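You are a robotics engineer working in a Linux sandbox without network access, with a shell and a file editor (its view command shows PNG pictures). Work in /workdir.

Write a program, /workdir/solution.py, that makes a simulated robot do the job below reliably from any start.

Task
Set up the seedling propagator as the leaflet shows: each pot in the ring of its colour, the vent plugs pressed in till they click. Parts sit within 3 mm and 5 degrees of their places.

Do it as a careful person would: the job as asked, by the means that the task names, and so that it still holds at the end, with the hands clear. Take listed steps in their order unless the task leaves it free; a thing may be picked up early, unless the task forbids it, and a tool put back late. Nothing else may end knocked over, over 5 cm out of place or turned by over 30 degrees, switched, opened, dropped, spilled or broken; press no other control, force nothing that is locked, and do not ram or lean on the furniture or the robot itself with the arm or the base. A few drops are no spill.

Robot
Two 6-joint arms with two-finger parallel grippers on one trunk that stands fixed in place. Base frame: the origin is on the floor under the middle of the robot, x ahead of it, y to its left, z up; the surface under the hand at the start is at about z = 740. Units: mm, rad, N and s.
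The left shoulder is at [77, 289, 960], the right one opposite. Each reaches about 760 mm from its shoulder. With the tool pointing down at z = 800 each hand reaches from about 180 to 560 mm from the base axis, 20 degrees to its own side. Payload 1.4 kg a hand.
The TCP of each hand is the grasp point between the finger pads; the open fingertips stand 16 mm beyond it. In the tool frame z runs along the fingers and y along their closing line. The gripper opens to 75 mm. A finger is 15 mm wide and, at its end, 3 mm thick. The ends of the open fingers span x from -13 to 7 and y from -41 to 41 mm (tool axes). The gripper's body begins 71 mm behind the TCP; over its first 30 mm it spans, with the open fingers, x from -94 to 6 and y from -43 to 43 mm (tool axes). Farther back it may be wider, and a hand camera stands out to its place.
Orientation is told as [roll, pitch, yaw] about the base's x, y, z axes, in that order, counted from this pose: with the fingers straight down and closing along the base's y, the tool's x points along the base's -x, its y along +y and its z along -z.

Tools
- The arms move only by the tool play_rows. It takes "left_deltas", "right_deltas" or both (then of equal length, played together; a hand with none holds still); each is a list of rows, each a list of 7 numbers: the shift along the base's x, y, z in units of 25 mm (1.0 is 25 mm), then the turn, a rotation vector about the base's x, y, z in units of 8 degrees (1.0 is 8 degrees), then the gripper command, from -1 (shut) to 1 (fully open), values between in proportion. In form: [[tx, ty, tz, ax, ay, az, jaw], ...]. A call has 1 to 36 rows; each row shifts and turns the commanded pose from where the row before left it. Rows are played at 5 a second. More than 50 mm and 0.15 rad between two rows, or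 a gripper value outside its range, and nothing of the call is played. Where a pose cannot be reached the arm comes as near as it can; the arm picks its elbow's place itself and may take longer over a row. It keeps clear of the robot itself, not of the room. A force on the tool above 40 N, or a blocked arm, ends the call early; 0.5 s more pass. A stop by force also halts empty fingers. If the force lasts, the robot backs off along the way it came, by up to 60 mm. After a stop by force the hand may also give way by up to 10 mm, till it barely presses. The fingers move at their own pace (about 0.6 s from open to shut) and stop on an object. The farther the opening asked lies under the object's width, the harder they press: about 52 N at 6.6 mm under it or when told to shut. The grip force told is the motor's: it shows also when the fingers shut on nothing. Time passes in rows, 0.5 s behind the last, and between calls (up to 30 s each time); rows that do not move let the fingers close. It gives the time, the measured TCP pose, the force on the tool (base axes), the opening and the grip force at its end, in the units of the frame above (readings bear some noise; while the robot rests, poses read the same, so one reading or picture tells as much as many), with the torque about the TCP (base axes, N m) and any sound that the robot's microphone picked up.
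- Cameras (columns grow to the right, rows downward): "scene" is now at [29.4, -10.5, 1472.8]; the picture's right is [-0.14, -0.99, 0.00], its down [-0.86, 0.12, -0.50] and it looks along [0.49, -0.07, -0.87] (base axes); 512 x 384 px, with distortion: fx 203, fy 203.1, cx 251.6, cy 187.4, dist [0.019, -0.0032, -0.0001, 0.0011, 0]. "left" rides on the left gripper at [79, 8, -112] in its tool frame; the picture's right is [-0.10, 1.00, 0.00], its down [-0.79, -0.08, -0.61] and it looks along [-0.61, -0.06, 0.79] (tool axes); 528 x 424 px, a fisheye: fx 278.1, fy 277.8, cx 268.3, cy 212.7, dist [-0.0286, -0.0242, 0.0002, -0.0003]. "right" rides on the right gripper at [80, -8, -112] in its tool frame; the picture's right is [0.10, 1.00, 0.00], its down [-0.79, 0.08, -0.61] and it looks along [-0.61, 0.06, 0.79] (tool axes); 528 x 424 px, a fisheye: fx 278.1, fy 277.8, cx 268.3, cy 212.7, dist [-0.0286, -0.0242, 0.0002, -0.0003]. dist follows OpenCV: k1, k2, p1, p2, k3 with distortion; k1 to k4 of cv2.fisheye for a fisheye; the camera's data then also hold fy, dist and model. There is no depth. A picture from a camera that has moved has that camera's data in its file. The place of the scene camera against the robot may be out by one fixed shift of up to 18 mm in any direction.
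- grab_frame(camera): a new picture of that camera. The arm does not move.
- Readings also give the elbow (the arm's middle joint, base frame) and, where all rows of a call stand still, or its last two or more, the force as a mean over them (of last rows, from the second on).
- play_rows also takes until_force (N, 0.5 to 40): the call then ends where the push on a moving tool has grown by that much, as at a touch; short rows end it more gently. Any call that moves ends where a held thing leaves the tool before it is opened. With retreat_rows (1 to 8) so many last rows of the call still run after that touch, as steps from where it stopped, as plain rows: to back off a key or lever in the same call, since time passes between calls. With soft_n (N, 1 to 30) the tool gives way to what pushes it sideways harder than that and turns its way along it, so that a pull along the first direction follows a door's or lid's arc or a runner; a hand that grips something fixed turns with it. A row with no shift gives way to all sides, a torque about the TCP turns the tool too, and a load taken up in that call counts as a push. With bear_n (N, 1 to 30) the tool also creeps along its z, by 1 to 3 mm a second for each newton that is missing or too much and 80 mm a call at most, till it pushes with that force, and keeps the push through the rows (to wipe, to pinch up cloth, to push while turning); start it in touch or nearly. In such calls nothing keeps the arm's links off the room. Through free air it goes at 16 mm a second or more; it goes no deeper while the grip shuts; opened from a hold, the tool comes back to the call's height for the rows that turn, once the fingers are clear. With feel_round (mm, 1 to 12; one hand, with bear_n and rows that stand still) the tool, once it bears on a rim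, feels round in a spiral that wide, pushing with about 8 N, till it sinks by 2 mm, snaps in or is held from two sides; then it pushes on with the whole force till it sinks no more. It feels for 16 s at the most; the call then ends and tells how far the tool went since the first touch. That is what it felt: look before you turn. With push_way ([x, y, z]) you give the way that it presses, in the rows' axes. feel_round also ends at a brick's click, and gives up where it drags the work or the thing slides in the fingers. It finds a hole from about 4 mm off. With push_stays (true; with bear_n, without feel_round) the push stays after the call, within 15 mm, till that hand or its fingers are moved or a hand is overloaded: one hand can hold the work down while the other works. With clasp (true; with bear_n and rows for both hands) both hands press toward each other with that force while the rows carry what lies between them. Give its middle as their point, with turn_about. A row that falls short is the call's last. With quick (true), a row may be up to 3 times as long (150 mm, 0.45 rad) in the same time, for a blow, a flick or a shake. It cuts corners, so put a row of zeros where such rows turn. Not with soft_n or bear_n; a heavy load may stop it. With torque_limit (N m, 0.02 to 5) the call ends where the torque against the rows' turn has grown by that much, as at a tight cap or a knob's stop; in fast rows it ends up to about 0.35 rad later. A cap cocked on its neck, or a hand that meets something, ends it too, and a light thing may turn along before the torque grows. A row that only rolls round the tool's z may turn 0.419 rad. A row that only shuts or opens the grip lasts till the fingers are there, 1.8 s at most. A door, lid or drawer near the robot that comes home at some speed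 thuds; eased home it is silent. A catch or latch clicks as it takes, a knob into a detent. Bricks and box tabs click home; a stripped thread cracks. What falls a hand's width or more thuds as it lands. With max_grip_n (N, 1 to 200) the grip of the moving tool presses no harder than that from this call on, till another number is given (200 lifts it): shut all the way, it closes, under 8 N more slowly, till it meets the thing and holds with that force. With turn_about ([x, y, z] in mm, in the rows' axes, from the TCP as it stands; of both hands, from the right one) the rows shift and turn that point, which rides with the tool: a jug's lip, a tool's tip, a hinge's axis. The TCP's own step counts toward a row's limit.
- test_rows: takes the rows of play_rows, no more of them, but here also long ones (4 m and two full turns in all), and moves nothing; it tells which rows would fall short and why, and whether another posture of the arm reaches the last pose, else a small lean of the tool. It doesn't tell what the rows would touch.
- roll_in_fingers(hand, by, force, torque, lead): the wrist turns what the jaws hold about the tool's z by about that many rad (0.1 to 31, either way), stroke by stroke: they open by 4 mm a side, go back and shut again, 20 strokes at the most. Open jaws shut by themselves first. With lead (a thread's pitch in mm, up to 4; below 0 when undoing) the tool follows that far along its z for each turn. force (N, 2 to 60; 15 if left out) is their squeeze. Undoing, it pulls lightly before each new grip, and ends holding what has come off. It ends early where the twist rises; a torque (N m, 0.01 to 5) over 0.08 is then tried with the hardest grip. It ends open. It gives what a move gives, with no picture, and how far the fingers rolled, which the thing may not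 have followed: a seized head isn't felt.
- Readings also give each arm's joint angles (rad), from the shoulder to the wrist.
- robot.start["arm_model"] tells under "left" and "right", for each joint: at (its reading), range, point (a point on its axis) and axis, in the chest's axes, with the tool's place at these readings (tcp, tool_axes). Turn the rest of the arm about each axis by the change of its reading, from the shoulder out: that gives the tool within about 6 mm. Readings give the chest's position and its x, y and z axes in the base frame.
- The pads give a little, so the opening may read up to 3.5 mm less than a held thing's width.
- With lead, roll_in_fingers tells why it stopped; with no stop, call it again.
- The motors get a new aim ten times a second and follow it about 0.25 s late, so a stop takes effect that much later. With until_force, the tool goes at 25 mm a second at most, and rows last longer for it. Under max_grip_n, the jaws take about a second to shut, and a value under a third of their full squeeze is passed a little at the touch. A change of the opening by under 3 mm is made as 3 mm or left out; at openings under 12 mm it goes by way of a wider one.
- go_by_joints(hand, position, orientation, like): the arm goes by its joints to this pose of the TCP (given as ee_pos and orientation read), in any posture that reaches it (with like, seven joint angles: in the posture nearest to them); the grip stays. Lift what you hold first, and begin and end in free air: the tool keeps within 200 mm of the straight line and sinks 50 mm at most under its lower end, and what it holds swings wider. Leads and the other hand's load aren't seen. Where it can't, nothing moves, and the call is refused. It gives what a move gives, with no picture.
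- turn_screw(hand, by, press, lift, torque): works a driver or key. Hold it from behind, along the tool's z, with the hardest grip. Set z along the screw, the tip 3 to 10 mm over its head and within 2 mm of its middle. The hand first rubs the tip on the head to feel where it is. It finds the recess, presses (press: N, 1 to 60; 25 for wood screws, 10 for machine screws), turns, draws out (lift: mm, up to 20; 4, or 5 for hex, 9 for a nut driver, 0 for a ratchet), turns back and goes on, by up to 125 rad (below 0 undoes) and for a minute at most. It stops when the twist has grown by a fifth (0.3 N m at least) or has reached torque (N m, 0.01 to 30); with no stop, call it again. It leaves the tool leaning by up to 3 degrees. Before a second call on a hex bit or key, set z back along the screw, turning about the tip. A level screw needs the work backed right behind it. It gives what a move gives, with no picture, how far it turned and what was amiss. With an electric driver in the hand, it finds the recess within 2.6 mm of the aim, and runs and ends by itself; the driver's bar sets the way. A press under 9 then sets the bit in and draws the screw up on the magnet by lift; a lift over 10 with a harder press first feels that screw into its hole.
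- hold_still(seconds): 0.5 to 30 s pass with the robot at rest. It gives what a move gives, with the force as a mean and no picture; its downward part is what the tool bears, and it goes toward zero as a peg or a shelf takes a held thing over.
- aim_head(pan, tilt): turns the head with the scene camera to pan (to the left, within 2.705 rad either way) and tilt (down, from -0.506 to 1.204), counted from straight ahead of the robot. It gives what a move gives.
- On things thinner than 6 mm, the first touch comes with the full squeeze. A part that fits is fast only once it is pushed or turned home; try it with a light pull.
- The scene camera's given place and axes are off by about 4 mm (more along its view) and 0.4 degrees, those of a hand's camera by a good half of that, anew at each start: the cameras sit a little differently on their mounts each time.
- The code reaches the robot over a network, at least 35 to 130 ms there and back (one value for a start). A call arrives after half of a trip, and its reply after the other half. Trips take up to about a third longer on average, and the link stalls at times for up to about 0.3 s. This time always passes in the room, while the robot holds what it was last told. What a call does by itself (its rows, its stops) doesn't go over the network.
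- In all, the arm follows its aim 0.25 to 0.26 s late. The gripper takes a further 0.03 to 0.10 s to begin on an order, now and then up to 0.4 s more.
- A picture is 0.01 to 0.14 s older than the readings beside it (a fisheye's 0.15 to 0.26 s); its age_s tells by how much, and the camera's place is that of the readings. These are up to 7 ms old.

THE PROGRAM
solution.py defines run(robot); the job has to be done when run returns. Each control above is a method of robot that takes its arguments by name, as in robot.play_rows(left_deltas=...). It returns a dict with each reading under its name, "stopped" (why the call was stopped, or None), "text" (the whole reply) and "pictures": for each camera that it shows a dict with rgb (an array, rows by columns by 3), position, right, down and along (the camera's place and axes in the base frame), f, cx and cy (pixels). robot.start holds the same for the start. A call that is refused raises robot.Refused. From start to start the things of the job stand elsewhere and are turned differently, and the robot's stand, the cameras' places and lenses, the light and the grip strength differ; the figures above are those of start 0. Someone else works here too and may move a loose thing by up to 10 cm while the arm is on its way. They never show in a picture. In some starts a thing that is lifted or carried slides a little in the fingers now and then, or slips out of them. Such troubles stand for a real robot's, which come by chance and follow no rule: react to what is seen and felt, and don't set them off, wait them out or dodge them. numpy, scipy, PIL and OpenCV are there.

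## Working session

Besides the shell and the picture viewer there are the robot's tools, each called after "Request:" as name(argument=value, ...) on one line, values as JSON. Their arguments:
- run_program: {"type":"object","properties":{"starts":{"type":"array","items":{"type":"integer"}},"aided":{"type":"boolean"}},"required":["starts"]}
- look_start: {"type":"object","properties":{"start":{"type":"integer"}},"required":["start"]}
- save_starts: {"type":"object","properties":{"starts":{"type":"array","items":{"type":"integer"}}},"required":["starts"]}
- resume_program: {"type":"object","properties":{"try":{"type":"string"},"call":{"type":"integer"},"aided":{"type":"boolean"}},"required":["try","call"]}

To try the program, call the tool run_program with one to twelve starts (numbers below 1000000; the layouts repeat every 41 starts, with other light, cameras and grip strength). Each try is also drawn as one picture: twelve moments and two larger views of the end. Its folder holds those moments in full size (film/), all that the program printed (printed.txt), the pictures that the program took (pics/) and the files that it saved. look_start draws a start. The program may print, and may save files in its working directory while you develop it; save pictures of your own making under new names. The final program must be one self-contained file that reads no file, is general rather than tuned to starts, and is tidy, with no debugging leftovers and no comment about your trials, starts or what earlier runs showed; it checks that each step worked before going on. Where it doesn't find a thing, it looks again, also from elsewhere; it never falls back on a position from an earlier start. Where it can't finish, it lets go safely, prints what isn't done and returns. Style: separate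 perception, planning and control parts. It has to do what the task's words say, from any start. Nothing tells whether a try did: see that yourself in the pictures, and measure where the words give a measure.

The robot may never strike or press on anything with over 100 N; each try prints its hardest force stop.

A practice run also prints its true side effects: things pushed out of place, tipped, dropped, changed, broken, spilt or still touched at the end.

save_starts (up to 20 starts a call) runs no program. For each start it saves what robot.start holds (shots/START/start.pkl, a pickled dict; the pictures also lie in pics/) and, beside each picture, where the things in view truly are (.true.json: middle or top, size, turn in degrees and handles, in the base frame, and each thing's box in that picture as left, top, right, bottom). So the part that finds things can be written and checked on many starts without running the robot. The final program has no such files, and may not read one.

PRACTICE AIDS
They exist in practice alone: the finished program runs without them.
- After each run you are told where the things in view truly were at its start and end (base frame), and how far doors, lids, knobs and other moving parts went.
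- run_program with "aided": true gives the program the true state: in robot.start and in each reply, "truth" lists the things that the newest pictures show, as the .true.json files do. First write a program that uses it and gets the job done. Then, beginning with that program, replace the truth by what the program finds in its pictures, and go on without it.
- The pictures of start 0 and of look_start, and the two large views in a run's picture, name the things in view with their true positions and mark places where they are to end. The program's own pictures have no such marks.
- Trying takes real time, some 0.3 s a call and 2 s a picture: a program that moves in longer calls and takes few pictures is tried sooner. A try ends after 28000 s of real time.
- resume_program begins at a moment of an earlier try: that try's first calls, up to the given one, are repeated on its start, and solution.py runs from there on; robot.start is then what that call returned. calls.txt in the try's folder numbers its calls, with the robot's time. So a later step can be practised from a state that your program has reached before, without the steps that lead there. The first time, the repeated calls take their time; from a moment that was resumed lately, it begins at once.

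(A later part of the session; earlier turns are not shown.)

```bash
cd /workdir && cat src/d_plan.py
```

```text
# ======================================================================================================================
# Planning
# ======================================================================================================================

HOVER, GUIDE_ROOM = 45.0, 33.0
# With the tool above this height the fingertips clear the tallest loose part.
SAFE_HEIGHT = TABLE + 126
APPROACH_GAP, RELEASE_GAP = 18, 10
TILTS = np.arange(-50, 61, 5) * DEG
RELAY_COST, TRAY_COST, CLEARING_COST = 3.0, 4.0, 5.0


class Seat:
    """Where a part goes: on which other part (None for the table), how exactly, and through which gates.

    A gate is a height above the seat at which the part enters an opening, with how well it must be lined up there.
    """

    def __init__(self, parent, pose, tolerance=np.inf, gates=()):
        self.parent, self.pose, self.tolerance, self.gates = parent, pose, tolerance, gates
        self.hover = GUIDE_ROOM + (gates[0][0] if gates else 0)

    @property
    def world(self):
        return self.parent.world @ self.pose if self.parent else self.pose

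    def miss(self, thing):
        """The step (shift and turn, in the base's axes) from a part to the nearest pose in which it fits the seat."""
        own, seat = thing.world, self.world
        if thing.kind.is_round:
            return np.r_[seat[:3, 3] - own[:3, 3], turn_between(own[:3, 2], seat[:3, 2])]
        return min((step_between(own, seat @ other) for other in thing.kind.turns), key=lambda step: length(step[3:]))

    def fault(self, thing):
        """How far the farthest corner of a part is from its place."""
        corners = thing.kind.hull.vertices * ([0.7, 0.7, 0.6] if thing.kind.is_round else 1)
        return length(carry(nudged(thing.world, self.miss(thing)), corners) - carry(thing.world, corners)).max()

    def settled(self, thing):
        """The pose of a part that stands squarely on this seat, at the spot where it is seen."""
        local = inverse(self.world) @ thing.world
        return self.world @ make_pose([*local[:2, 3], 0], about_z(heading(local)))


class Ground:
    """What stands around the kit: the robot's deck, the leaflets, and maybe low things beside the kit's own area."""
    CELL, CORNER, SHAPE = 2.0, np.array([-100, -900]), (560, 850)

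    def __init__(self, things, leaflets):
        middles, outside = np.array([thing.world[:3, 3] for thing in things]), np.ones(self.SHAPE, np.uint8)
        self.near = max(middles[:, 0].min() + 10, DECK_FRONT + 80)
        corners = list(itertools.product(*np.c_[middles.min(0), middles.max(0)]))
        self.draw(outside, np.vstack([corners, *(carry(thing.world, thing.kind.vertices) for thing in things)]), 0)
        self.unknown = np.float32(TABLE + 22 * (ndimage.distance_transform_edt(outside) * self.CELL > 26))
        places = np.moveaxis(np.indices(self.SHAPE), 0, -1) * self.CELL + self.CORNER
        self.fixed = np.float32(DECK_TOP + 10) * (places[..., 0] < DECK_FRONT + 4)
        for leaflet in leaflets:
            behind, aside = np.moveaxis((places - leaflet[:2, 3]) @ leaflet[:2, :2], -1, 0)
            sheet = TABLE + np.minimum((behind + 18) / np.tan(LEAFLET_LEAN), LEAFLET_HEIGHT)
            self.fixed = np.maximum(self.fixed, np.float32(sheet * (np.abs(aside) < LEAFLET_HALF + 10)))

    @classmethod
    def cells(cls, points):
        return np.clip(np.rint((points[..., :2] - cls.CORNER) / cls.CELL), 0, np.array(cls.SHAPE) - 1).astype(np.int32)

    @classmethod
    def draw(cls, grid, points, value):
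        cv2.fillConvexPoly(grid, cv2.convexHull(cls.cells(points)[:, ::-1].copy()), value)


class Relief:
    """The heights of all that stands on the table but the part to be moved, widened by several margins."""
    MARGINS, COSTS = (2, 5, 10, 18), (np.inf, 2.5, 0.6, 0.2)

    def __init__(self, ground, things, moved):
        self.ground, heights = ground, ground.unknown.copy()
        if moved:
            ground.draw(heights, carry(moved.world, moved.kind.sole(45)), TABLE)
        pieces = [carry(thing.world, solid.vertices) for thing in things if moved not in thing.lineage()
                  for solid in thing.kind.bulk]
        for piece in sorted(pieces, key=lambda piece: piece[:, 2].max()):
            ground.draw(heights, piece, piece[:, 2].max())
        disks = (length(np.moveaxis(np.mgrid[-9:10, -9:10], 0, -1)) * ground.CELL <= margin for margin in self.MARGINS)
        self.layers = np.stack([cv2.dilate(np.maximum(heights, ground.fixed), np.uint8(disk)) for disk in disks], -1)

    def headroom(self, poses, points):
        """For each pose and margin, how far the lowest of the points that ride on the pose is above the relief."""
        world = points @ np.swapaxes(poses[..., :3, :3], -1, -2) + poses[..., None, :3, 3]
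        cells = self.ground.cells(world)
        return (world[..., 2:] - self.layers[cells[..., 0], cells[..., 1]]).min(-2)

    def crowding(self, poses, points):
        return np.where(self.headroom(poses, points) < 1.0, self.COSTS, 0).sum(-1)

    def free_spots(self, kind, room):
        """Poses within the kit's own area at which a part can stand with this much room around it."""
        places = itertools.product(np.arange(self.ground.near, 680, 18), range(-520, 400, 18), [TABLE])
        turns = [about_z(yaw * DEG) for yaw in ([0] if kind.is_round else range(0, 180, 15))]
        poses = np.array([make_pose(place, axes) for place in places for axes in turns])
        poses = poses[self.headroom(poses, kind.sole(0)[::5])[:, 2] > -1]
        return poses[self.headroom(poses, kind.sole(room - self.MARGINS[2]))[:, 2] > -1]


class Holds:
    """Ways to hold a part: the grips, and for each the tool's pose in the part's frame."""

    def __init__(self, kind, pairs):
        self.kind, self.grips, self.tools = kind, [grip for grip, _ in pairs], np.array([tool for _, tool in pairs])
        self.costs = np.array([grip.cost for grip in self.grips])


@functools.lru_cache(maxsize=None)
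def holds_of(kind):
    """All grips of a part at all tilts at which the hand is clear of the pieces that it does not pinch."""
    pairs = []
    for grip, tilt in itertools.product(kind.grips, TILTS):
        points = carry(grip.tool(tilt), hand_points(grip.opening(APPROACH_GAP)))
        pinched = np.r_[grip.place, grip.top - 0.5]
        if all(solid.distance(points[points[:, 2] > (grip.top + 6 if solid.distance(pinched) < 0 else 0)]).min() > 2
               for solid in kind.bulk):
            pairs.append((grip, grip.tool(tilt)))
    return Holds(kind, pairs)


class Reach:
    """Tells what poses of the tool cost one arm."""

    def __init__(self, eye):
        self.eye, self.shunned = eye, []

    def strain(self, tools, fine):
        """Little where the arm is at ease, the camera looks down at the work and nothing has gone wrong before."""
        eye = self.eye
        joints, raised = eye.joints_for(tools), eye.joints_for(make_pose(HOVER * UP) @ tools)
        margin = np.minimum(eye.arm.margin(joints), eye.arm.margin(raised) + 0.03)
        camera = tools[..., :3, :3] @ eye.camera.pose[:3, 3]
        slant, ahead = np.arccos(unit(camera)[..., 2]) / DEG, tools[..., 0, 3] + camera[..., 0] - DECK_FRONT
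        cost = 2.5 * ramp(margin, 0.4, 0.05) ** 2 + 0.15 * (joints[..., 4] - np.pi / 2) ** 2 + 0.04 * joints[..., 5] ** 2
        cost += (1.0 if fine else 0.3) * ((slant - 45) / 21) ** 2 * (1 + ramp(slant, 60, 85)) + 3 * ramp(ahead, 25, -10)
        for other in self.shunned:
            apart = (tools - other)[..., :3, :] / [0.5, 0.5, 0.5, 90]
            cost += 2 * np.exp(-(apart ** 2).sum((-2, -1)))
        return np.where((margin > 0.05) & (ahead > -10), cost, np.inf)

    def strains(self, holds, poses, fine):
        """For poses of a part and holds on it: the tool's poses for each of the part's turns, and their strain."""
        tools = (poses[..., None, :, :] @ holds.kind.turns)[..., None, :, :, :] @ holds.tools[:, None]
        level = np.abs(tools[..., 2, 1]) < 0.25
        return tools, np.where(level, self.strain(tools, fine) + holds.costs[:, None], np.inf)

    def least_strains(self, holds, poses, fine):
        """The strain for each of many poses of a part and each hold, at the best of the part's turns."""
        return np.concatenate([self.strains(holds, some, fine)[1].min(-1)
                               for some in np.array_split(poses, len(poses) // 30 + 1)])

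    def best_tools(self, holds, pose, relief, gap, fine):
        """For each hold on a part at one pose: the cost and the tool's pose at the best of the part's turns."""
        tools, costs = self.strains(holds, pose, fine)
        for grip, tool, cost in zip(holds.grips, tools, costs):
            able = np.isfinite(cost)
            cost[able] += relief.crowding(tool[able], hand_points(grip.opening(gap)))
        return costs.min(1), tools[np.arange(len(costs)), costs.argmin(1)]


class Move:
    """A plan to carry a part to a seat: by which arm and grip, and with which poses of the tool at its start and end."""

    def __init__(self, cost, thing, eye, grip, start, end, seat):
        self.cost, self.thing, self.eye, self.grip, self.seat = cost, thing, eye, grip, seat
        self.start, self.end, self.hold = start, end, inverse(thing.world) @ start


def cheapest(moves):
    return min(moves, key=lambda move: move.cost)


class Planner:
    """Chooses arms, grips, free spots, viewpoints and paths for the scene as it is known now."""

    def __init__(self, scene, eyes, leaflets):
        self.scene, self.eyes, self.ground = scene, eyes, Ground(scene.things, leaflets)
        self.reaches = {eye: Reach(eye) for eye in eyes}

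    def relief(self, moved=None, without=()):
        return Relief(self.ground, [thing for thing in self.scene.things if thing not in without], moved)

    def shun(self, eye, tool):
        self.reaches[eye].shunned.append(tool)

    # Moves

    def _ends(self, kind, pose, relief, gap=APPROACH_GAP, fine=False):
        """The costs and tool poses at one end of a move, for each arm and hold."""
        found = [reach.best_tools(holds_of(kind), pose, relief, gap, fine) for reach in self.reaches.values()]
        return np.array([costs for costs, _ in found]), np.array([tools for _, tools in found])

    def _strains(self, kind, poses, fine):
        return np.stack([reach.least_strains(holds_of(kind), poses, fine) for reach in self.reaches.values()], 1)

    def _move(self, thing, start, end, rest, seat):
        """The move with the arm and hold that suit both its ends best; rest is the cost of what must follow it."""
        costs = start[0] + end[0] + rest
        arm, k = np.unravel_index(np.argmin(costs), costs.shape)
        return Move(costs[arm, k], thing, self.eyes[arm], holds_of(thing.kind).grips[k], start[1][arm, k], end[1][arm, k],
                    seat)

    def _relays(self, thing, start, spots, relief, onward):
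        """Some good moves to free spots, given what the way on from there costs with each arm and hold."""
        strains, ways = self._strains(thing.kind, spots, False), 0.002 * length(spots[:, :3, 3] - thing.world[:3, 3])
        moves = []
        for k in np.argsort((start[0] + strains).min((1, 2)) + (strains + onward).min((1, 2)) + ways)[:80]:
            end = self._ends(thing.kind, spots[k], relief)
            moves.append(self._move(thing, start, end, (end[0] + onward).min() + RELAY_COST + ways[k], Seat(None, spots[k])))
            if sum(np.isfinite(move.cost) for move in moves) == 12:
                break
        return moves

    def _toward(self, thing, seat, relief):
        """The move straight to a seat, or to a free spot from which the part is taken anew."""
        start, end = self._ends(thing.kind, thing.world, relief), self._ends(thing.kind, seat.world, relief, RELEASE_GAP, True)
        best = self._move(thing, start, end, 0, seat)
        for room, worth_it in ((30, start[0].min() + end[0].min() + RELAY_COST), (16, 1000)):
            if best.cost > worth_it:
                best = cheapest([best, *self._relays(thing, start, relief.free_spots(thing.kind, room), relief, end[0])])
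        return best

    def _with_clearing(self, thing, plan):
        """The move that a plan gives or, if it is much better without some small parts, a move of one of those."""
        best = plan(self.relief(thing))
        loose = [other for other in self.scene.things if other.kind.is_round and not other.parent and other is not thing]
        if best.cost < 3 * CLEARING_COST or not loose:
            return best
        bare = plan(self.relief(thing, loose))
        points = hand_points(bare.grip.opening(APPROACH_GAP))
        needed = np.vstack([carry(bare.start, points), carry(bare.end, points), carry(bare.seat.world, thing.kind.sole(8))])

        def room(kind, poses):
            low = needed[needed[:, 2] < TABLE + kind.height + 3, :2]
            return length(poses[..., None, :2, 3] - low).min(-1, initial=np.inf) - kind.half[0]

        blockers = [other for other in loose if room(other.kind, other.world) < 20]
        cost = bare.cost + CLEARING_COST * len(blockers)
        moves = []
        for other in blockers if cost < best.cost else []:
            relief = self.relief(other)
            spots = relief.free_spots(other.kind, 20)
            moves += self._relays(other, self._ends(other.kind, other.world, relief), spots[room(other.kind, spots) > 32],
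                                  relief, 0)
        return next((move for move in sorted(moves, key=lambda move: move.cost) if np.isfinite(move.cost)), best)

    def move(self, thing, seat):
        """The next move on a part's way to its seat."""
        return self._with_clearing(thing, lambda relief: self._toward(thing, seat, relief))

    def first_of(self, seats):
        """The next move for several parts whose order is free: that of the part which would lose most by waiting."""
        moves = [self.move(thing, seat) for thing, seat in seats.items()]
        others = [thing for thing in self.scene.things if thing not in seats]

        def loss(thing, move):
            placed = [Thing(other.kind, pose=seat.world) for other, seat in seats.items() if other is not thing]
            last = self._toward(thing, seats[thing], Relief(self.ground, others + placed, thing))
            return min(last.cost, 50) - move.cost - (CLEARING_COST if move.thing is not thing else 0)

        return moves[np.argmax([loss(*pair) for pair in zip(seats, moves)])] if len(moves) > 1 else moves[0]

    def pair_off(self, things, seats):
        """The order of two like seats in which they suit two like parts best."""
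        return min((seats, seats[::-1]),
                   key=lambda order: sum(min(self.move(*pair).cost, 50) for pair in zip(things, order)))

    def tray_move(self, tray, places):
        """A move of the empty tray to a spot that the arms reach much better, or None if it is well where it is."""
        relief = self.relief(tray)
        spots = np.concatenate([[tray.world], relief.free_spots(tray.kind, 26)])
        totals = 0.01 * length(spots[:, :3, 3] - spots[0, :3, 3])
        for thing, place in places.items():
            taking = np.minimum(self._ends(thing.kind, thing.world, self.relief(thing))[0], 30)
            seating = np.minimum(self._strains(thing.kind, spots @ place, True), 30)
            totals += np.minimum((taking + seating).min((1, 2)), taking.min() + seating.min((1, 2)) + RELAY_COST + 0.5)
        self.totals = totals  # dbg
        start = self._ends(tray.kind, tray.world, relief)
        best = cheapest(self._move(tray, start, self._ends(tray.kind, spots[k], relief), totals[k] + TRAY_COST,
                                   Seat(None, spots[k])) for k in np.argsort(totals)[:40])
        return best if best.cost < totals[0] else None

    @staticmethod
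    def _hold_now(move):
        return Holds(move.thing.kind, [(move.grip, inverse(move.thing.world) @ move.eye.tool.world)])

    def seating(self, move, seat):
        """The cost and the tool's pose for putting a part on a seat as it is held now."""
        costs, tools = self.reaches[move.eye].best_tools(self._hold_now(move), seat.world, self.relief(move.thing),
                                                         RELEASE_GAP, True)
        return costs[0], tools[0]

    def aside(self, move):
        """A free spot nearby at which a part can be set down as it is held now, or None."""
        relief = self.relief(move.thing)
        for room in (30, 16):
            spots = relief.free_spots(move.thing.kind, room)
            costs = 0.01 * length(spots[:, :3, 3] - move.thing.world[:3, 3])
            costs += self.reaches[move.eye].least_strains(self._hold_now(move), spots, False)[:, 0]
            for seat in (Seat(None, spots[k]) for k in np.argsort(costs)[:60]):
                if np.isfinite(self.seating(move, seat)[0]):
                    return seat
        return None

    # Viewpoints

    @staticmethod
    def _riding_points(eye, opening, held):
        load = [carry(inverse(eye.tool.world) @ held.world, held.kind.sole(0))] if held else []
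        return np.vstack([hand_points(round(opening)), *load])

    def _view_costs(self, shot, thing, tools, held=None):
        costs = self.reaches[shot.eye].strain(tools, False)
        costs += self.relief(held).crowding(make_pose(-15 * UP) @ tools, self._riding_points(shot.eye, shot.opening, held))
        for k in np.flatnonzero(np.isfinite(costs)):
            costs[k] += 6 * (1 - self.scene.would_see(shot, tools[k], thing))
        return costs

    def outlooks(self, thing, shots, count=3):
        """Arms and poses from which an empty hand sees a thing well, each from another side; shots give the cameras."""
        place, tools = thing.middle, []
        above = max(SAFE_HEIGHT + 15 - place[2], thing.kind.height / 2 + 70)
        for yaw, tilt, back in itertools.product(range(-90, 91, 30), (-15, 5, 25, 45), (0, 40)):
            axes = about_z(yaw * DEG) @ about_y(-tilt * DEG) @ FINGERS_DOWN
            way = axes[:, 2] / axes[2, 2] * above + back * unit(axes[:, 0] * [1, 1, 0])
            tools.append(make_pose(place + way, axes))
        tools, found = np.array(tools), []
        costs = np.array([self._view_costs(shot, thing, tools) for shot in shots])
        cameras = carry(tools, shots[0].eye.camera.pose[:3, 3])
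        while len(found) < count and np.isfinite(costs.min()):
            arm, k = np.unravel_index(np.argmin(costs), costs.shape)
            found.append((shots[arm].eye, tools[k]))
            costs += 6 * ramp(length(cameras - cameras[k]), 200, 40)
        return found

    def beside(self, shot, held, tool, thing):
        """A pose near a given one from which the camera sees a thing past the large part that the hand holds."""
        tools = np.array([shifted(tool, way) for reach in (90, 150) for way in circle(reach, 0, count=8)] + [tool])
        costs = self._view_costs(shot, thing, tools, held) + 0.006 * length(tools[:, :3, 3] - tool[:3, 3])
        return tools[np.argmin(costs)] if np.isfinite(costs.min()) else tool

    # Paths

    def path(self, eye, start, goal, opening, held=None):
        """Legs of joint waypoints from start to goal: up, across as low as is safe, and down."""
        relief, points = self.relief(held), self._riding_points(eye, opening, held)
        ends, tries = [eye.tool_at(start), eye.tool_at(goal)], []
        for height in np.arange(min(ends[0][2, 3], ends[1][2, 3], 1050), 1060, 12):
            rises = [max(height - end[2, 3], 0) for end in ends]
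            up, down = (eye.arm.within(eye.joints_for(np.array([shifted(end, z * UP) for z in np.linspace(0, rise, 8)])))
                        for end, rise in zip(ends, rises))
            across = np.linspace(up[-1], down[-1], 40)
            room = relief.headroom(np.array([eye.tool_at(joints) for joints in across]), points)[:, -1].min()
            tries.append((min(room, 22), -height, [up, across, down[::-1]]))
            if room > 22:
                break
        return max(tries, key=lambda entry: entry[:2])[2]
```

```bash
cd /workdir && sed -n 1,290p src/e_control.py
```

```text
# ======================================================================================================================
# Control
# ======================================================================================================================

# Poses of the left hand (mirrored for the right) high above the table: x, y, z, tilt and yaw in degrees.
PARK = (230, 430, 1000, 0, 0)
SURVEYS = [[(430, 400, 970, 10, 0), (500, 250, 970, 15, 0), (400, 160, 970, 10, -10), (230, 120, 980, 0, -10), PARK],
           [(320, 540, 950, 0, 40), (500, 470, 950, 30, 0), (540, 330, 950, 30, -25), (500, 90, 950, 25, -10),
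            (330, 60, 940, 5, -55), (290, 270, 950, -10, 0), PARK]]
# What a miss counts for (in mm) for each mm or rad along and about x, y and z.
MISS_WEIGHTS = np.array([1, 1, 0.4, 20, 20, 70])
# Where a part is tried in turn when it catches on a rim: mm along and across the line of sight.
PECKS = [(0, 0), (0, 0), (1.5, 0), (-1.5, 0), (0, 1.3), (0, -1.3), (2.8, 0), (-2.8, 0)]
MAX_ROUNDS, MAX_ATTEMPTS = 70, 8


class Mishap(Exception):
    """A move went wrong, and the job goes on from how things stand now."""


class Unfinished(Exception):
    """A step of the job cannot be done."""


def raised(step, height):
    return step + np.r_[height * UP, 0, 0, 0]


class Hand:
    """Moves one arm and its gripper.

    Friction lets each joint rest anywhere in a band around its command. The band's middle drifts and is learnt.
    """
    BAND = np.array([0.0025, 0.019, 0.008, 0.006, 0.005, 0.004])
    STRIDE = 3.5

    def __init__(self, robot, side, belief):
        self.robot, self.side, self.arm = robot, side, Arm(side)
        mount = inverse(self._read_pose(robot.start)) @ camera_pose(robot.start["pictures"][side])
        self.eye = Eye(self.arm, mount, belief)
        self.jaw, self.parked, self.clicked, self.shot = 75.0, False, False, None
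        self.move, self.width = None, 0.0
        self._read(robot.start)
        self.command, self.middle = self.joints, np.zeros(6)

    @property
    def tool(self):
        return self.eye.tool.world

    @property
    def held(self):
        return self.move.thing if self.move else None

    def _read_pose(self, reply):
        axes = Rotation.from_euler("xyz", reply[self.side + "_orientation"]).as_matrix() @ FINGERS_DOWN
        return make_pose(reply[self.side + "_ee_pos"], axes)

    def _read(self, reply):
        self.joints = self.arm.inverse(self._read_pose(reply))
        self.opening, self.force = reply[self.side + "_opening"], np.array(reply[self.side + "_contact_force"])
        if self.held and self.held.kind.snaps and any(word in str(reply.get("heard")) for word in ("snap", "click")):
            self.clicked = True
        self.eye.posture.read(self.joints)

    def play(self, commands, rests=1, **options):
        """Plays commands for the joints, one a row."""
        rows, last = [], self.arm.forward(self.command)
        for pose in map(self.arm.forward, commands):
            step = step_between(last, pose)
            parts = int(max(length(step[:3]) / 48, length(step[3:]) / 0.14)) + 1
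            rows, last = rows + [[*step[:3] / 25 / parts, *step[3:] / (8 * DEG) / parts]] * parts, pose
        rows = [[*map(float, row), self.jaw / 37.5 - 1] for row in rows + [[0] * 6] * rests]
        self.parked = False
        for first in range(0, len(rows), 36):
            reply = self.robot.play_rows(**{self.side + "_deltas": rows[first:first + 36]}, **options)
            self._read(reply)
            DBG.played(self, commands, reply)  # dbg
            if reply["stopped"]:
                self.command = self.joints
                raise Mishap(f"the {self.side} arm was stopped ({reply['stopped']})")
        self.command = commands[-1] if len(commands) else self.command

    def follow(self, waypoints, learn=True):
        """Takes the joints through waypoints, with the command of each moving joint at the leading end of its band."""
        commands, last, ways = [], self.joints, np.zeros(6)
        for joints in waypoints:
            moving = np.abs(joints - last) > 0.0004
            ways, last = np.where(moving, np.sign(joints - last), ways), np.where(moving, joints, last)
            commands.append(np.clip(last + self.middle + ways * self.BAND, *self.arm.LIMITS.T + [[0.005], [-0.005]]))
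        self.play(commands)
        lag = self.command - self.joints
        if np.abs(lag).max() > 0.09:
            self.command = self.joints
        elif learn:
            self.middle = np.clip(self.middle + 0.4 * np.abs(ways) * (lag - ways * self.BAND - self.middle), -0.04, 0.04)
        if self.held and self.opening < self.width - 3.5:
            raise Mishap(f"the {self.held.kind.name} slipped")

    def relax(self):
        """Stops pushing on whatever the hand touches."""
        self.follow([self.joints])

    def travel(self, legs):
        """Follows legs of waypoints, each with a gentle start and end."""
        waypoints = [self.joints]
        for leg in (leg for leg in legs if np.abs(leg[-1] - leg[0]).max() > 0.002):
            poses = [self.arm.forward(joints) for joints in leg]
            steps = np.array([step_between(*pair) for pair in zip(poses, poses[1:])])
            times = np.r_[0, np.cumsum(np.maximum(length(steps[:, :3]) / 28, length(steps[:, 3:]) / 0.085) + 1e-6)]
            marks = times[-1] * (1 - np.cos(np.linspace(0, np.pi, int(times[-1]) + 5)[1:])) / 2
            waypoints += list(np.array([np.interp(marks, times, column) for column in leg.T]).T)
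        self.follow(waypoints)

    def go_high(self, x, y, z, tilt, yaw):
        """Goes straight to a pose high above the table, given as for the left hand."""
        axes = about_z(self.arm.sign * yaw * DEG) @ about_y(-tilt * DEG) @ FINGERS_DOWN
        self.travel([np.linspace(self.joints, self.arm.inverse(make_pose([x, self.arm.sign * y, z], axes)), 20)])

    def steer(self, frame, step, spare_shoulder=False, learn=True):
        """Shifts a frame that rides with the tool, and turns the tool about it.

        The shoulder's joint sticks and then jumps, so small steps are left to the others, at the cost of a slight lean.
        """
        point = frame.world[:3, 3]
        if length(step[:3]) > 9 and not spare_shoulder or length(step[3:]) > 0.06:
            pivot, count = make_pose(point), int(max(length(step[:3]) / 11, length(step[3:]) / 0.04)) + 2
            tools = [nudged(pivot, step * k / count) @ inverse(pivot) @ self.tool for k in range(1, count + 1)]
            waypoints = self.arm.within(self.eye.joints_for(np.array(tools)))
        else:
            weights = np.array([1, 1, 1, 25, 25, 60])
            slopes = self.arm.jacobian(self.joints + self.eye.posture.offsets, point) * weights[:, None]
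            change = np.linalg.solve(slopes.T @ slopes + 4 * np.eye(6), slopes.T @ (step * weights))
            if spare_shoulder or abs(change[1]) < 0.014:
                slopes[:, 1] = 0
                change = np.linalg.solve(slopes.T @ slopes + 4 * np.eye(6), slopes.T @ (step * weights))
            waypoints = [self.joints + change / 2, self.joints + change]
        self.follow(waypoints, learn)

    def settle(self, frame, miss, tolerance):
        """Steers a frame that rides with the tool until its miss, as the readings give it, is within the tolerance."""
        for attempt in range(6):
            if length(miss() * MISS_WEIGHTS) < tolerance * (1 + 0.15 * attempt):
                break
            self.steer(frame, miss())

    def lower(self, frame, miss, floor):
        """Lowers a frame in short steps till it is this high above where it has no miss; tells if the way was free."""
        aim = -miss()[2]
        while aim > floor:
            aim = max(aim - self.STRIDE, floor)
            self.steer(frame, raised(miss(), aim), learn=False)
            lag = -miss()[2] - aim
            DBG.note("   lower", aim, miss(), self.force)  # dbg
            if lag > 8 or lag > 2.5 and self.force[2] > 3:
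                return False
        return True

    def press(self, frame):
        """Pushes straight down, harder and harder, till something clicks. Each joint leads by its share of the load."""
        start, lead = self.command, self.arm.jacobian(self.joints, frame.world[:3, 3])[2] / -self.arm.STIFFNESS
        force = 0
        while not self.clicked and force < 27:
            force += 3
            self.play([start + lead * (force - 1.5), start + lead * force])
        DBG.note("pressed", force, self.force, self.clicked)  # dbg
        self.play([start + lead * force * k / 3 for k in (2, 1, 0)])
        return self.clicked

    def rise(self, height):
        if height > 3:
            self.steer(self.eye.tool, raised(np.zeros(6), height))

    def set_jaw(self, opening, **options):
        self.jaw = float(opening)
        self.play([], rests=2, **options)

    def shoot(self):
        reply = self.robot.grab_frame(camera=self.side)
        DBG.shot(self, reply)  # dbg
        self.shot = Shot(self.eye, reply["pictures"][self.side], self.opening, self.held)
        return self.shot

    def park(self):
        if not self.parked:
            self.rise(920 - self.tool[2, 3])
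            self.go_high(*PARK)
            self.parked = True


class Workplace:
    """Both hands and what they see: looking, searching, taking and putting."""

    def __init__(self, robot, parts):
        self.robot, self.scene, self.planner, self.aim = robot, Scene(parts), None, None
        self.hands = {hand.eye: hand for hand in (Hand(robot, side, self.scene.belief) for side in ("left", "right"))}

    # Moving about

    def park(self, but=None):
        for hand in self.hands.values():
            if hand is not but:
                hand.park()

    def go_over(self, hand, tool, height=0.0, opening=None):
        """Takes a hand to some height over a pose, with the other one out of the way. An empty hand keeps high."""
        self.aim, tool = (hand.eye, tool), shifted(tool, height * UP)
        self.park(but=hand)
        if opening:
            hand.rise(SAFE_HEIGHT - hand.tool[2, 3])
            hand.jaw = float(opening)
        goal = hand.arm.within(hand.eye.joints_for(tool))
        hand.travel(self.planner.path(hand.eye, hand.joints, goal, opening or hand.opening, hand.held))
        if length(step_between(hand.tool, tool) * [1, 1, 1, 150, 150, 150]) > 30:
            raise Mishap(f"the {hand.side} hand did not get there")

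    # Looking

    def begin(self):
        """Finds the leaflets with the head's camera and the parts with those of the hands."""
        self.park()
        self.robot.aim_head(pan=0.0, tilt=0.85)
        leaflets = find_leaflets(self.robot.grab_frame(camera="scene")["pictures"]["scene"])
        self.survey()
        self.planner = Planner(self.scene, list(self.hands), leaflets)

    def survey(self):
        """Looks over the whole table for the lost parts, and again from elsewhere if one is still missing."""
        shots = []
        for poses in SURVEYS:
            self.park()
            for hand in self.hands.values():
                hand.jaw = 75.0
                for pose in poses:
                    hand.go_high(*pose)
                    shots.append(hand.shoot())
                    self.scene.calibrate(shots[-1])
                hand.parked = True
            self.scene.survey(shots)
            for hand in self.hands.values():
                hand.eye.move_to(hand.joints)
            DBG.scene(self, "survey")  # dbg
            if not self.scene.lost:
                return
        raise Unfinished("not found: " + ", ".join(thing.kind.name for thing in self.scene.lost))

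    def look(self, hand, *shifted_things):
        """Takes a picture and updates the scene, allowing for some things having been shifted a little."""
        for thing in shifted_things:
            self.scene.belief.loosen(thing, thing.spread(2.5, yaw=1.5))
        tracks = self.scene.observe(hand.shoot())
        DBG.tracks(self, hand, tracks)  # dbg
        return tracks

    def expect(self, thing, tracks):
        """Makes sure that a picture shows a thing where it was seen last."""
        if not tracks[thing].good:
            self.scene.doubted.add(thing)
            raise Mishap(f"the {thing.kind.name} is not where it was")

    def check_load(self, hand, *shifted_things):
        """Looks at the held part, which may have slid or turned between the pads."""
        thing = hand.held
        self.scene.belief.loosen(thing, SLIDING, PAD_MIDDLE)
        tracks = self.look(hand, *shifted_things)
        if tracks[thing].match < 0.8:
            poses = [slid(thing.pose, angle * DEG, way) for angle in (-24, -12, 0, 12, 24) for way in (0, 4)]
            found = self.scene.refit(thing, hand.shot, hand.eye.tool, poses, 3 * SLIDING)
            DBG.note("in-hand refit", found)  # dbg
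            if found:
                tracks = self.scene.observe(hand.shot)
        return tracks

    def try_seat(self, hand, thing, seat):
        """Tests in the last picture whether a part has come to rest on its seat after all."""
        pose = inverse(seat.parent.world) @ nudged(thing.world, seat.miss(thing))
        found = self.scene.refit(thing, hand.shot, seat.parent, [pose], thing.spread(1, 1, 1, 1))
        DBG.note("seat refit", found)  # dbg
        return found

    def search(self, thing, seat):
        """Looks from several sides for a part that a picture has missed: in its place, on its seat and nearby."""
        shots, near_seat = [], seat and length(seat.miss(thing)[:2]) < 40
        for eye, tool in self.planner.outlooks(thing, [hand.shot for hand in self.hands.values()]):
            hand = self.hands[eye]
            self.go_over(hand, tool, opening=75)
            track = self.look(hand, thing.root)[thing]
            if track.convincing or near_seat and self.try_seat(hand, thing, seat):
                self.scene.doubted.discard(thing)
```

```bash
cd /workdir && sed -n 291,560p src/e_control.py; cat tmp/dbg.py; cat build.py
```

```text
                return True
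            shots.append(hand.shot)
            if self.scene.relocate(thing, shots):
                DBG.note("relocated", thing.kind.name, thing.world[:3, 3])  # dbg
                return True
        return False

    # Taking and putting

    def take(self, move):
        """Grips a part and lifts it."""
        hand, thing, grip = self.hands[move.eye], move.thing, move.grip
        tool, opening = thing.world @ move.hold, grip.opening(APPROACH_GAP)

        def miss(height):
            return lambda: raised(step_between(hand.tool, thing.world @ move.hold), height)

        self.go_over(hand, tool, max(HOVER, SAFE_HEIGHT - tool[2, 3]), opening)
        self.expect(thing, self.look(hand, thing.root))
        for height, tolerance in ((grip.depth + 9, 2.5), (0, 1.6)):
            hand.settle(hand.eye.tool, miss(height), tolerance)
            if self.look(hand)[thing].absent:
                raise Mishap(f"the {thing.kind.name} is not where it was")
        hand.settle(hand.eye.tool, miss(0), 1.0)
        DBG.note("grasp miss", miss(0)())  # dbg
        if length(miss(0)() * MISS_WEIGHTS) < 4:
            hand.set_jaw(0, max_grip_n=grip.squeeze)
        DBG.note("closed", hand.opening, grip.width)  # dbg
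        if not -5 < hand.opening - grip.width < 3:
            hand.set_jaw(opening, max_grip_n=200)
            self.scene.doubted.add(thing)
            raise Mishap(f"the fingers missed the {thing.kind.name}")
        self.scene.attach(thing, hand.eye.tool, IN_HAND, squeezed(thing, move.hold, hand.tool))
        hand.move, hand.width, hand.clicked = move, hand.opening, False
        self.look(hand)
        hand.rise(20)
        self.check_load(hand)

    def put(self, hand, seat):
        """Sets the held part on a seat and lets go of it."""
        thing, (cost, tool) = hand.held, self.planner.seating(hand.move, seat)
        if not np.isfinite(cost):
            raise Mishap(f"the {thing.kind.name} cannot be put down as it is held")
        if seat.parent and not thing.kind.is_round:
            self.go_over(hand, self.planner.beside(hand.shot, thing, shifted(tool, seat.hover * UP), seat.parent))
            self.expect(seat.parent, self.check_load(hand, seat.parent))
            tool = self.planner.seating(hand.move, seat)[1]
        self.go_over(hand, tool, seat.hover)
        if seat.parent and thing.kind.is_round:
            self.expect(seat.parent, self.check_load(hand, seat.parent.root))
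        else:
            self.check_load(hand)
        hand.settle(thing, lambda: raised(seat.miss(thing), seat.hover - 22), 2.5)
        if seat.gates:
            if thing in self.scene.doubted:
                raise Mishap(f"the {thing.kind.name} does not show in the hand")
            self.guide_in(hand, seat)
        else:
            hand.lower(thing, lambda: seat.miss(thing), -4)
            self.check_load(hand)
        self.let_go(hand, seat)

    def guide_in(self, hand, seat):
        """Lowers the held part through the seat's gates; where it catches it is lifted and tried a little aside."""
        thing, gates, jams = hand.held, seat.gates, 0
        ahead = unit((seat.world[:3, 3] - hand.eye.camera.world[:3, 3]) * [1, 1, 0])
        for along, across in PECKS:
            offset = np.r_[along * ahead + across * np.cross(UP, ahead), 0, 0, 0]

            def miss():
                return seat.miss(thing) + offset

            for (height, tolerance), (floor, _) in zip(gates, [*gates[1:], (-6, 0)]):
                self.line_up(hand, lambda: raised(miss(), height + 3), tolerance)
                hand.steer(thing, raised(miss(), height - 2.5), spare_shoulder=True, learn=False)
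                DBG.note("entered", raised(miss(), height), hand.force)  # dbg
                if not hand.lower(thing, miss, floor + 3):
                    break
            if not hand.clicked:
                self.check_load(hand)
            DBG.note("down", seat.miss(thing), "fault", seat.fault(thing), hand.force)  # dbg
            if hand.clicked or seat.fault(thing) < seat.tolerance and (not thing.kind.snaps or hand.press(thing)):
                return
            left = -seat.miss(thing)[2]
            gates = [gate for gate in seat.gates if gate[0] < left + 7]
            if not gates:
                gates, jams = [(left, 0.8)], jams + 1
            if jams == 2:
                return
        raise Mishap(f"the {thing.kind.name} does not go in")

    def line_up(self, hand, miss, tolerance):
        """Steers and looks in turn till a picture shows the held part where it should be."""
        for _ in range(4):
            hand.settle(hand.held, miss, tolerance)
            self.look(hand)
            DBG.note("align", miss())  # dbg
            if length(miss() * MISS_WEIGHTS) < 1.4 * tolerance:
                return
        hand.settle(hand.held, miss, tolerance)

    def let_go(self, hand, seat):
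        """Opens the fingers, draws them up and looks at how the part stands."""
        thing, grip = hand.held, hand.move.grip
        hand.relax()
        self.scene.attach(thing, seat.parent, thing.spread(1, 1, 1, 1), None if seat.parent else seat.settled(thing))
        hand.move = None
        hand.set_jaw(grip.opening(RELEASE_GAP), max_grip_n=200)
        hand.rise(grip.depth + 14)
        convincing = self.look(hand)[thing].convincing
        if seat.parent and not (convincing and seat.fault(thing) < seat.tolerance):
            self.try_seat(hand, thing, seat)
        if not convincing:
            self.scene.doubted.add(thing)
        DBG.note("released", seat.miss(thing), "fault", seat.fault(thing))  # dbg
        DBG.scene(self, "put", thing)  # dbg

    def empty_hands(self):
        """After a mishap, sets down what a hand still holds and notes what it has lost."""
        for hand in (hand for hand in self.hands.values() if hand.held):
            thing, move = hand.held, hand.move
            hand.play([], rests=4)
            if hand.opening < hand.width / 2:
                place = make_pose([*thing.world[:2, 3], TABLE], about_z(heading(thing.world)))
                self.scene.attach(thing, None, spread(5), place)
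                self.scene.doubted.add(thing)
                hand.move = None
            elif hand.clicked:
                self.let_go(hand, move.seat)
            else:
                hand.width = hand.opening
                seat = self.planner.aside(move)
                if seat is None:
                    raise Unfinished(f"there is no room to set the {thing.kind.name} down")
                self.put(hand, seat)

    def end(self):
        """Leaves nothing in the hands and takes them out of the way."""
        for hand in self.hands.values():
            with contextlib.suppress(Mishap, self.robot.Refused):
                if hand.held:
                    thing, below = hand.held, Seat(None, make_pose([*hand.held.world[:2, 3], TABLE]))
                    hand.move = None
                    hand.lower(thing, lambda: raised(np.zeros(6), below.miss(thing)[2]), -4)
                    hand.set_jaw(min(hand.opening + 14, 75))
            for _ in range(3):
                with contextlib.suppress(Mishap, self.robot.Refused):
                    hand.park()


class Job:
    """The steps of the leaflet, each of them checked before the next begins."""

    def __init__(self, robot):
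        tray, rack, dome, tube, gauge = (Thing(make()) for make in (make_tray, make_rack, make_dome, make_tube, make_float))
        pots, plugs = {colour: Thing(make_pot(colour)) for colour in RINGS}, [Thing(kind) for kind in [make_plug()] * 2]
        self.tray, self.plugs, self.steps = tray, plugs, [[rack], [tube], [gauge], list(pots.values()), [dome], plugs]
        self.seats = {rack: Seat(tray, make_pose(TRAY_FLOOR * UP), 3.0, [(LEDGE - TRAY_FLOOR, 1.3), (3.5, 0.6)]),
                      tube: Seat(rack, np.eye(4), 4.5, [(PLATE, 0.6)]),
                      gauge: Seat(tube, make_pose(TUBE_FLOOR * UP), 4.5, [(40, 0.6)]),
                      dome: Seat(tray, make_pose(LEDGE * UP), 4.8, [(48, 2.5), (RIM - LEDGE, 0.8)])}
        for colour, pot in pots.items():
            self.seats[pot] = Seat(rack, make_pose([*RINGS[colour], 0]), 5.0, [(PLATE, 1.0)])
        for plug, x in zip(plugs, VENTS):
            self.seats[plug] = Seat(dome, make_pose([x, 0, ROOF - STUB]), 4.5, [(STUB, 0.6)])
        plain = [tray, rack, dome, pots["yellow"], pots["blue"], pots["orange"], gauge, *plugs]
        self.place = Workplace(robot, [*plain, pots["white"], tube])
        self.scene, self.done, self.snapped = self.place.scene, set(), set()
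        self.attempts, self.searches = collections.Counter(), collections.Counter()
        self.tray_is_placed = False

    @property
    def to_do(self):
        return [thing for step in self.steps for thing in step if thing not in self.done]

    def run(self):
        self.place.begin()
        for _ in range(MAX_ROUNDS):
            try:
                self.place.empty_hands()
                self.clear_doubts()
                self.check_seats()
                if self.doubts():
                    continue
                if not self.to_do:
                    return
                self.carry_out(self.next_move())
            except (Mishap, self.place.robot.Refused) as mishap:
                print(f"Trying again: {mishap}.")
                self.place.planner.shun(*self.place.aim)
                DBG.note("MISHAP", str(mishap))  # dbg
        raise Unfinished("too much went wrong")

    def doubts(self):
        """The parts that a picture has missed, but for those under the dome and those that were often missed wrongly."""
        covered = [thing for step in self.steps[:4] for thing in step] if self.steps[4][0] in self.done else []
        return [thing for thing in self.scene.parts
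                if thing in self.scene.doubted and thing not in covered and self.searches[thing] < 3]

    def clear_doubts(self):
        while self.doubts():
            thing = self.doubts()[0]
            seat, was_done = self.seats.get(thing), thing in self.done
            DBG.note("SEARCH", thing.kind.name); DBG.focus = [thing]  # dbg
            self.searches[thing] += 1
            if self.place.search(thing, seat):
                if was_done and thing.parent is not seat.parent:
                    self.done.discard(thing)
            elif was_done:
                self.scene.doubted.discard(thing)
            else:
                self.scene.lost.add(thing)
                self.place.survey()

    def check_seats(self):
        """Ticks off the parts that are seen on their seats. After the last of several, their base is looked over."""
        for step in self.steps:
            for thing in (thing for thing in step if thing not in self.done):
                seat = self.seats[thing]
                fits = seat.fault(thing) < seat.tolerance * (0.9 + 0.1 * self.attempts[thing])
                if thing.parent is seat.parent and (thing in self.snapped if thing.kind.snaps else fits):
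                    self.scene.attach(thing, seat.parent, thing.spread(0.6, 0.1, 0.1, 0.4), seat.settled(thing))
                    self.done.add(thing)
                    DBG.note("DONE", thing.kind.name)  # dbg
                    if len(step) > 1 and self.done.issuperset(step):
                        self.scene.doubted.add(seat.parent)
                        self.searches.clear()

    def next_move(self):
        planner = self.place.planner
        if not self.tray_is_placed:
            places = {self.tray: np.eye(4)}
            for thing in self.to_do:
                places[thing] = places[self.seats[thing].parent] @ self.seats[thing].pose
            move = planner.tray_move(self.tray, {thing: places[thing] for thing in self.to_do})
            if move and self.attempts[self.tray] < 3:
                return move
            self.tray_is_placed = True
        things = [thing for thing in next(step for step in self.steps if self.to_do[0] in step) if thing not in self.done]
        if things == self.plugs:
            self.seats.update(zip(things, planner.pair_off(things, [self.seats[thing] for thing in things])))
        return planner.first_of({thing: self.seats[thing] for thing in things})

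    def carry_out(self, move):
        thing, hand = move.thing, self.place.hands[move.eye]
        if not np.isfinite(move.cost):
            raise Unfinished(f"there is no way to bring the {thing.kind.name} to its place")
        if self.attempts[thing] >= MAX_ATTEMPTS:
            raise Unfinished(f"the {thing.kind.name} could not be fitted")
        DBG.move(thing, move)  # dbg
        self.attempts[thing] += 1
        self.searches[thing] = 0
        self.place.take(move)
        try:
            self.place.put(hand, move.seat)
        finally:
            if hand.clicked and thing.kind.snaps:
                self.snapped.add(thing)
        self.tray_is_placed = True


def run(robot):
    job = Job(robot)
    try:
        job.run()
        print("The propagator is set up.")
    except (Unfinished, Mishap, robot.Refused) as reason:
        print(f"Stopped: {reason}. Not in place: {', '.join(thing.kind.name for thing in job.to_do)}.")
    job.place.end()


import pickle, time, traceback
np.set_printoptions(precision=1, suppress=True, linewidth=200)
NAMES = {'green water tray': 'tray', 'grey pot rack': 'rack', 'clear dome': 'dome', 'black gauge tube': 'tube', 'orange float': 'float', 'red vent plug': 'plug', **{c + ' seedling pot': c + ' pot' for c in RINGS}}
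class Dbg:
    def __init__(s): s.log = []; s.truth = []; s.t = 0; s.n = 0; s.focus = None; s.out = open('dbg.txt', 'w'); s.moves = 0
    def fmt(s, a):
        if isinstance(a, np.ndarray) and a.shape == (6,): return str(a[:3].round(1)) + str((a[3:] / DEG).round(1))
        return str(round(a, 2) if isinstance(a, float) else a)
    def note(s, *a): print(f'{s.t:6.1f}', *map(s.fmt, a), file=s.out, flush=True)
    def played(s, hand, commands, r):
        s.t = r['time']; s.moves += 1
        s.log.append(('play', hand.side, np.array(commands), hand.joints, hand.middle.copy(), hand.force, hand.opening, s.t))
        if r['stopped']: s.note('STOPPED', r['stopped'], hand.force, hand.opening)
        extra = [l for l in r['text'].splitlines() if l.strip() and not l.startswith(('time', 'left_', 'right_', 'chest', 'head pan', 'left joints allow', 'right joints allow'))]
        if extra: s.note('TEXT', str(extra)[:300])
    def shot(s, hand, r):
        s.truth = r.get('truth') or []; s.n += 1; s.pic = r['pictures'][hand.side]
        s.log.append(('shot', hand.side, s.n, hand.joints, hand.opening, {k: v for k, v in s.pic.items() if k != 'rgb'}, s.truth, s.t))
    def err(s, th):
        T = [t for t in s.truth if NAMES.get(t['name']) == th.kind.name]
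        if not T: return ''
        c = carry(th.world, [0, 0, th.kind.height / 2]); t = min(T, key=lambda t: length(c - t['centre']))
        return f"e{(c - t['centre']).round(1)}" + ('' if th.kind.is_round else f"y{((heading(th.world) / DEG - t['yaw']) + 90) % 180 - 90:.1f}") + f"t{lean(th.world) / DEG:.1f}/{t['tilt']}"
    def tracks(s, job, hand, tracks):
        s.log.append(('fit', hand.side, s.n, hand.eye.camera.world, hand.tool, [(t.kind.name, t.world, k.count, k.match, k.fill, k.seen) for t, k in tracks.items()]))
        f = [t for t in (s.focus or []) if t in tracks]
        bad = [f'{t.kind.name}:{k.match:.2f}' for t, k in tracks.items() if t not in f and not k.good and k.in_view > 0.7]
        s.note(f'  #{s.n} m{s.moves}', *[f'{t.kind.name} {tracks[t].count}/{tracks[t].match:.2f} {s.err(t)}' for t in f], *(['BAD'] + bad if bad else [])); s.moves = 0
    def scene(s, job, tag, thing=None):
        if thing is None: s.note(tag, *[f'{t.kind.name}{t.world[:2, 3].round()}' for t in job.scene.things])
        s.save()
    def move(s, thing, m):
        s.focus = [thing] + (m.seat.parent.lineage()[:1] if m.seat.parent else [])
        s.note('MOVE', thing.kind.name, m.eye.arm.side, 'w', m.grip.width, 'tilt', round(np.degrees(np.arcsin(-m.hold[2, 0]))), 'cost', float(m.cost), 'from', thing.world[:3, 3].round(), 'to', m.seat.world[:3, 3].round(), 'cpu', round(time.process_time()))
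    def save(s): pickle.dump(s.log, open('log.pkl', 'wb'))
DBG = Dbg()
_run = run
def run(robot):
    try: _run(robot)
    except Exception: DBG.note(traceback.format_exc()); print(traceback.format_exc()[-600:])
    DBG.note('END cpu', round(time.process_time()), 'pics', DBG.n); DBG.save()
import glob,sys
src=''.join(open(f).read() for f in sorted(glob.glob('/workdir/src/[a-z]_*.py')))
if len(sys.argv)>1 and sys.argv[1]=='final':
    src=''.join(l for l in src.splitlines(True) if not l.rstrip().endswith('# dbg'))
else:
    src+=open('/workdir/tmp/dbg.py').read()
    for f in sys.argv[1:]: src+=open(f).read()
compile(src,'solution.py','exec'); open('/workdir/solution.py','w').write(src); print(len(src.splitlines()),'lines')
```

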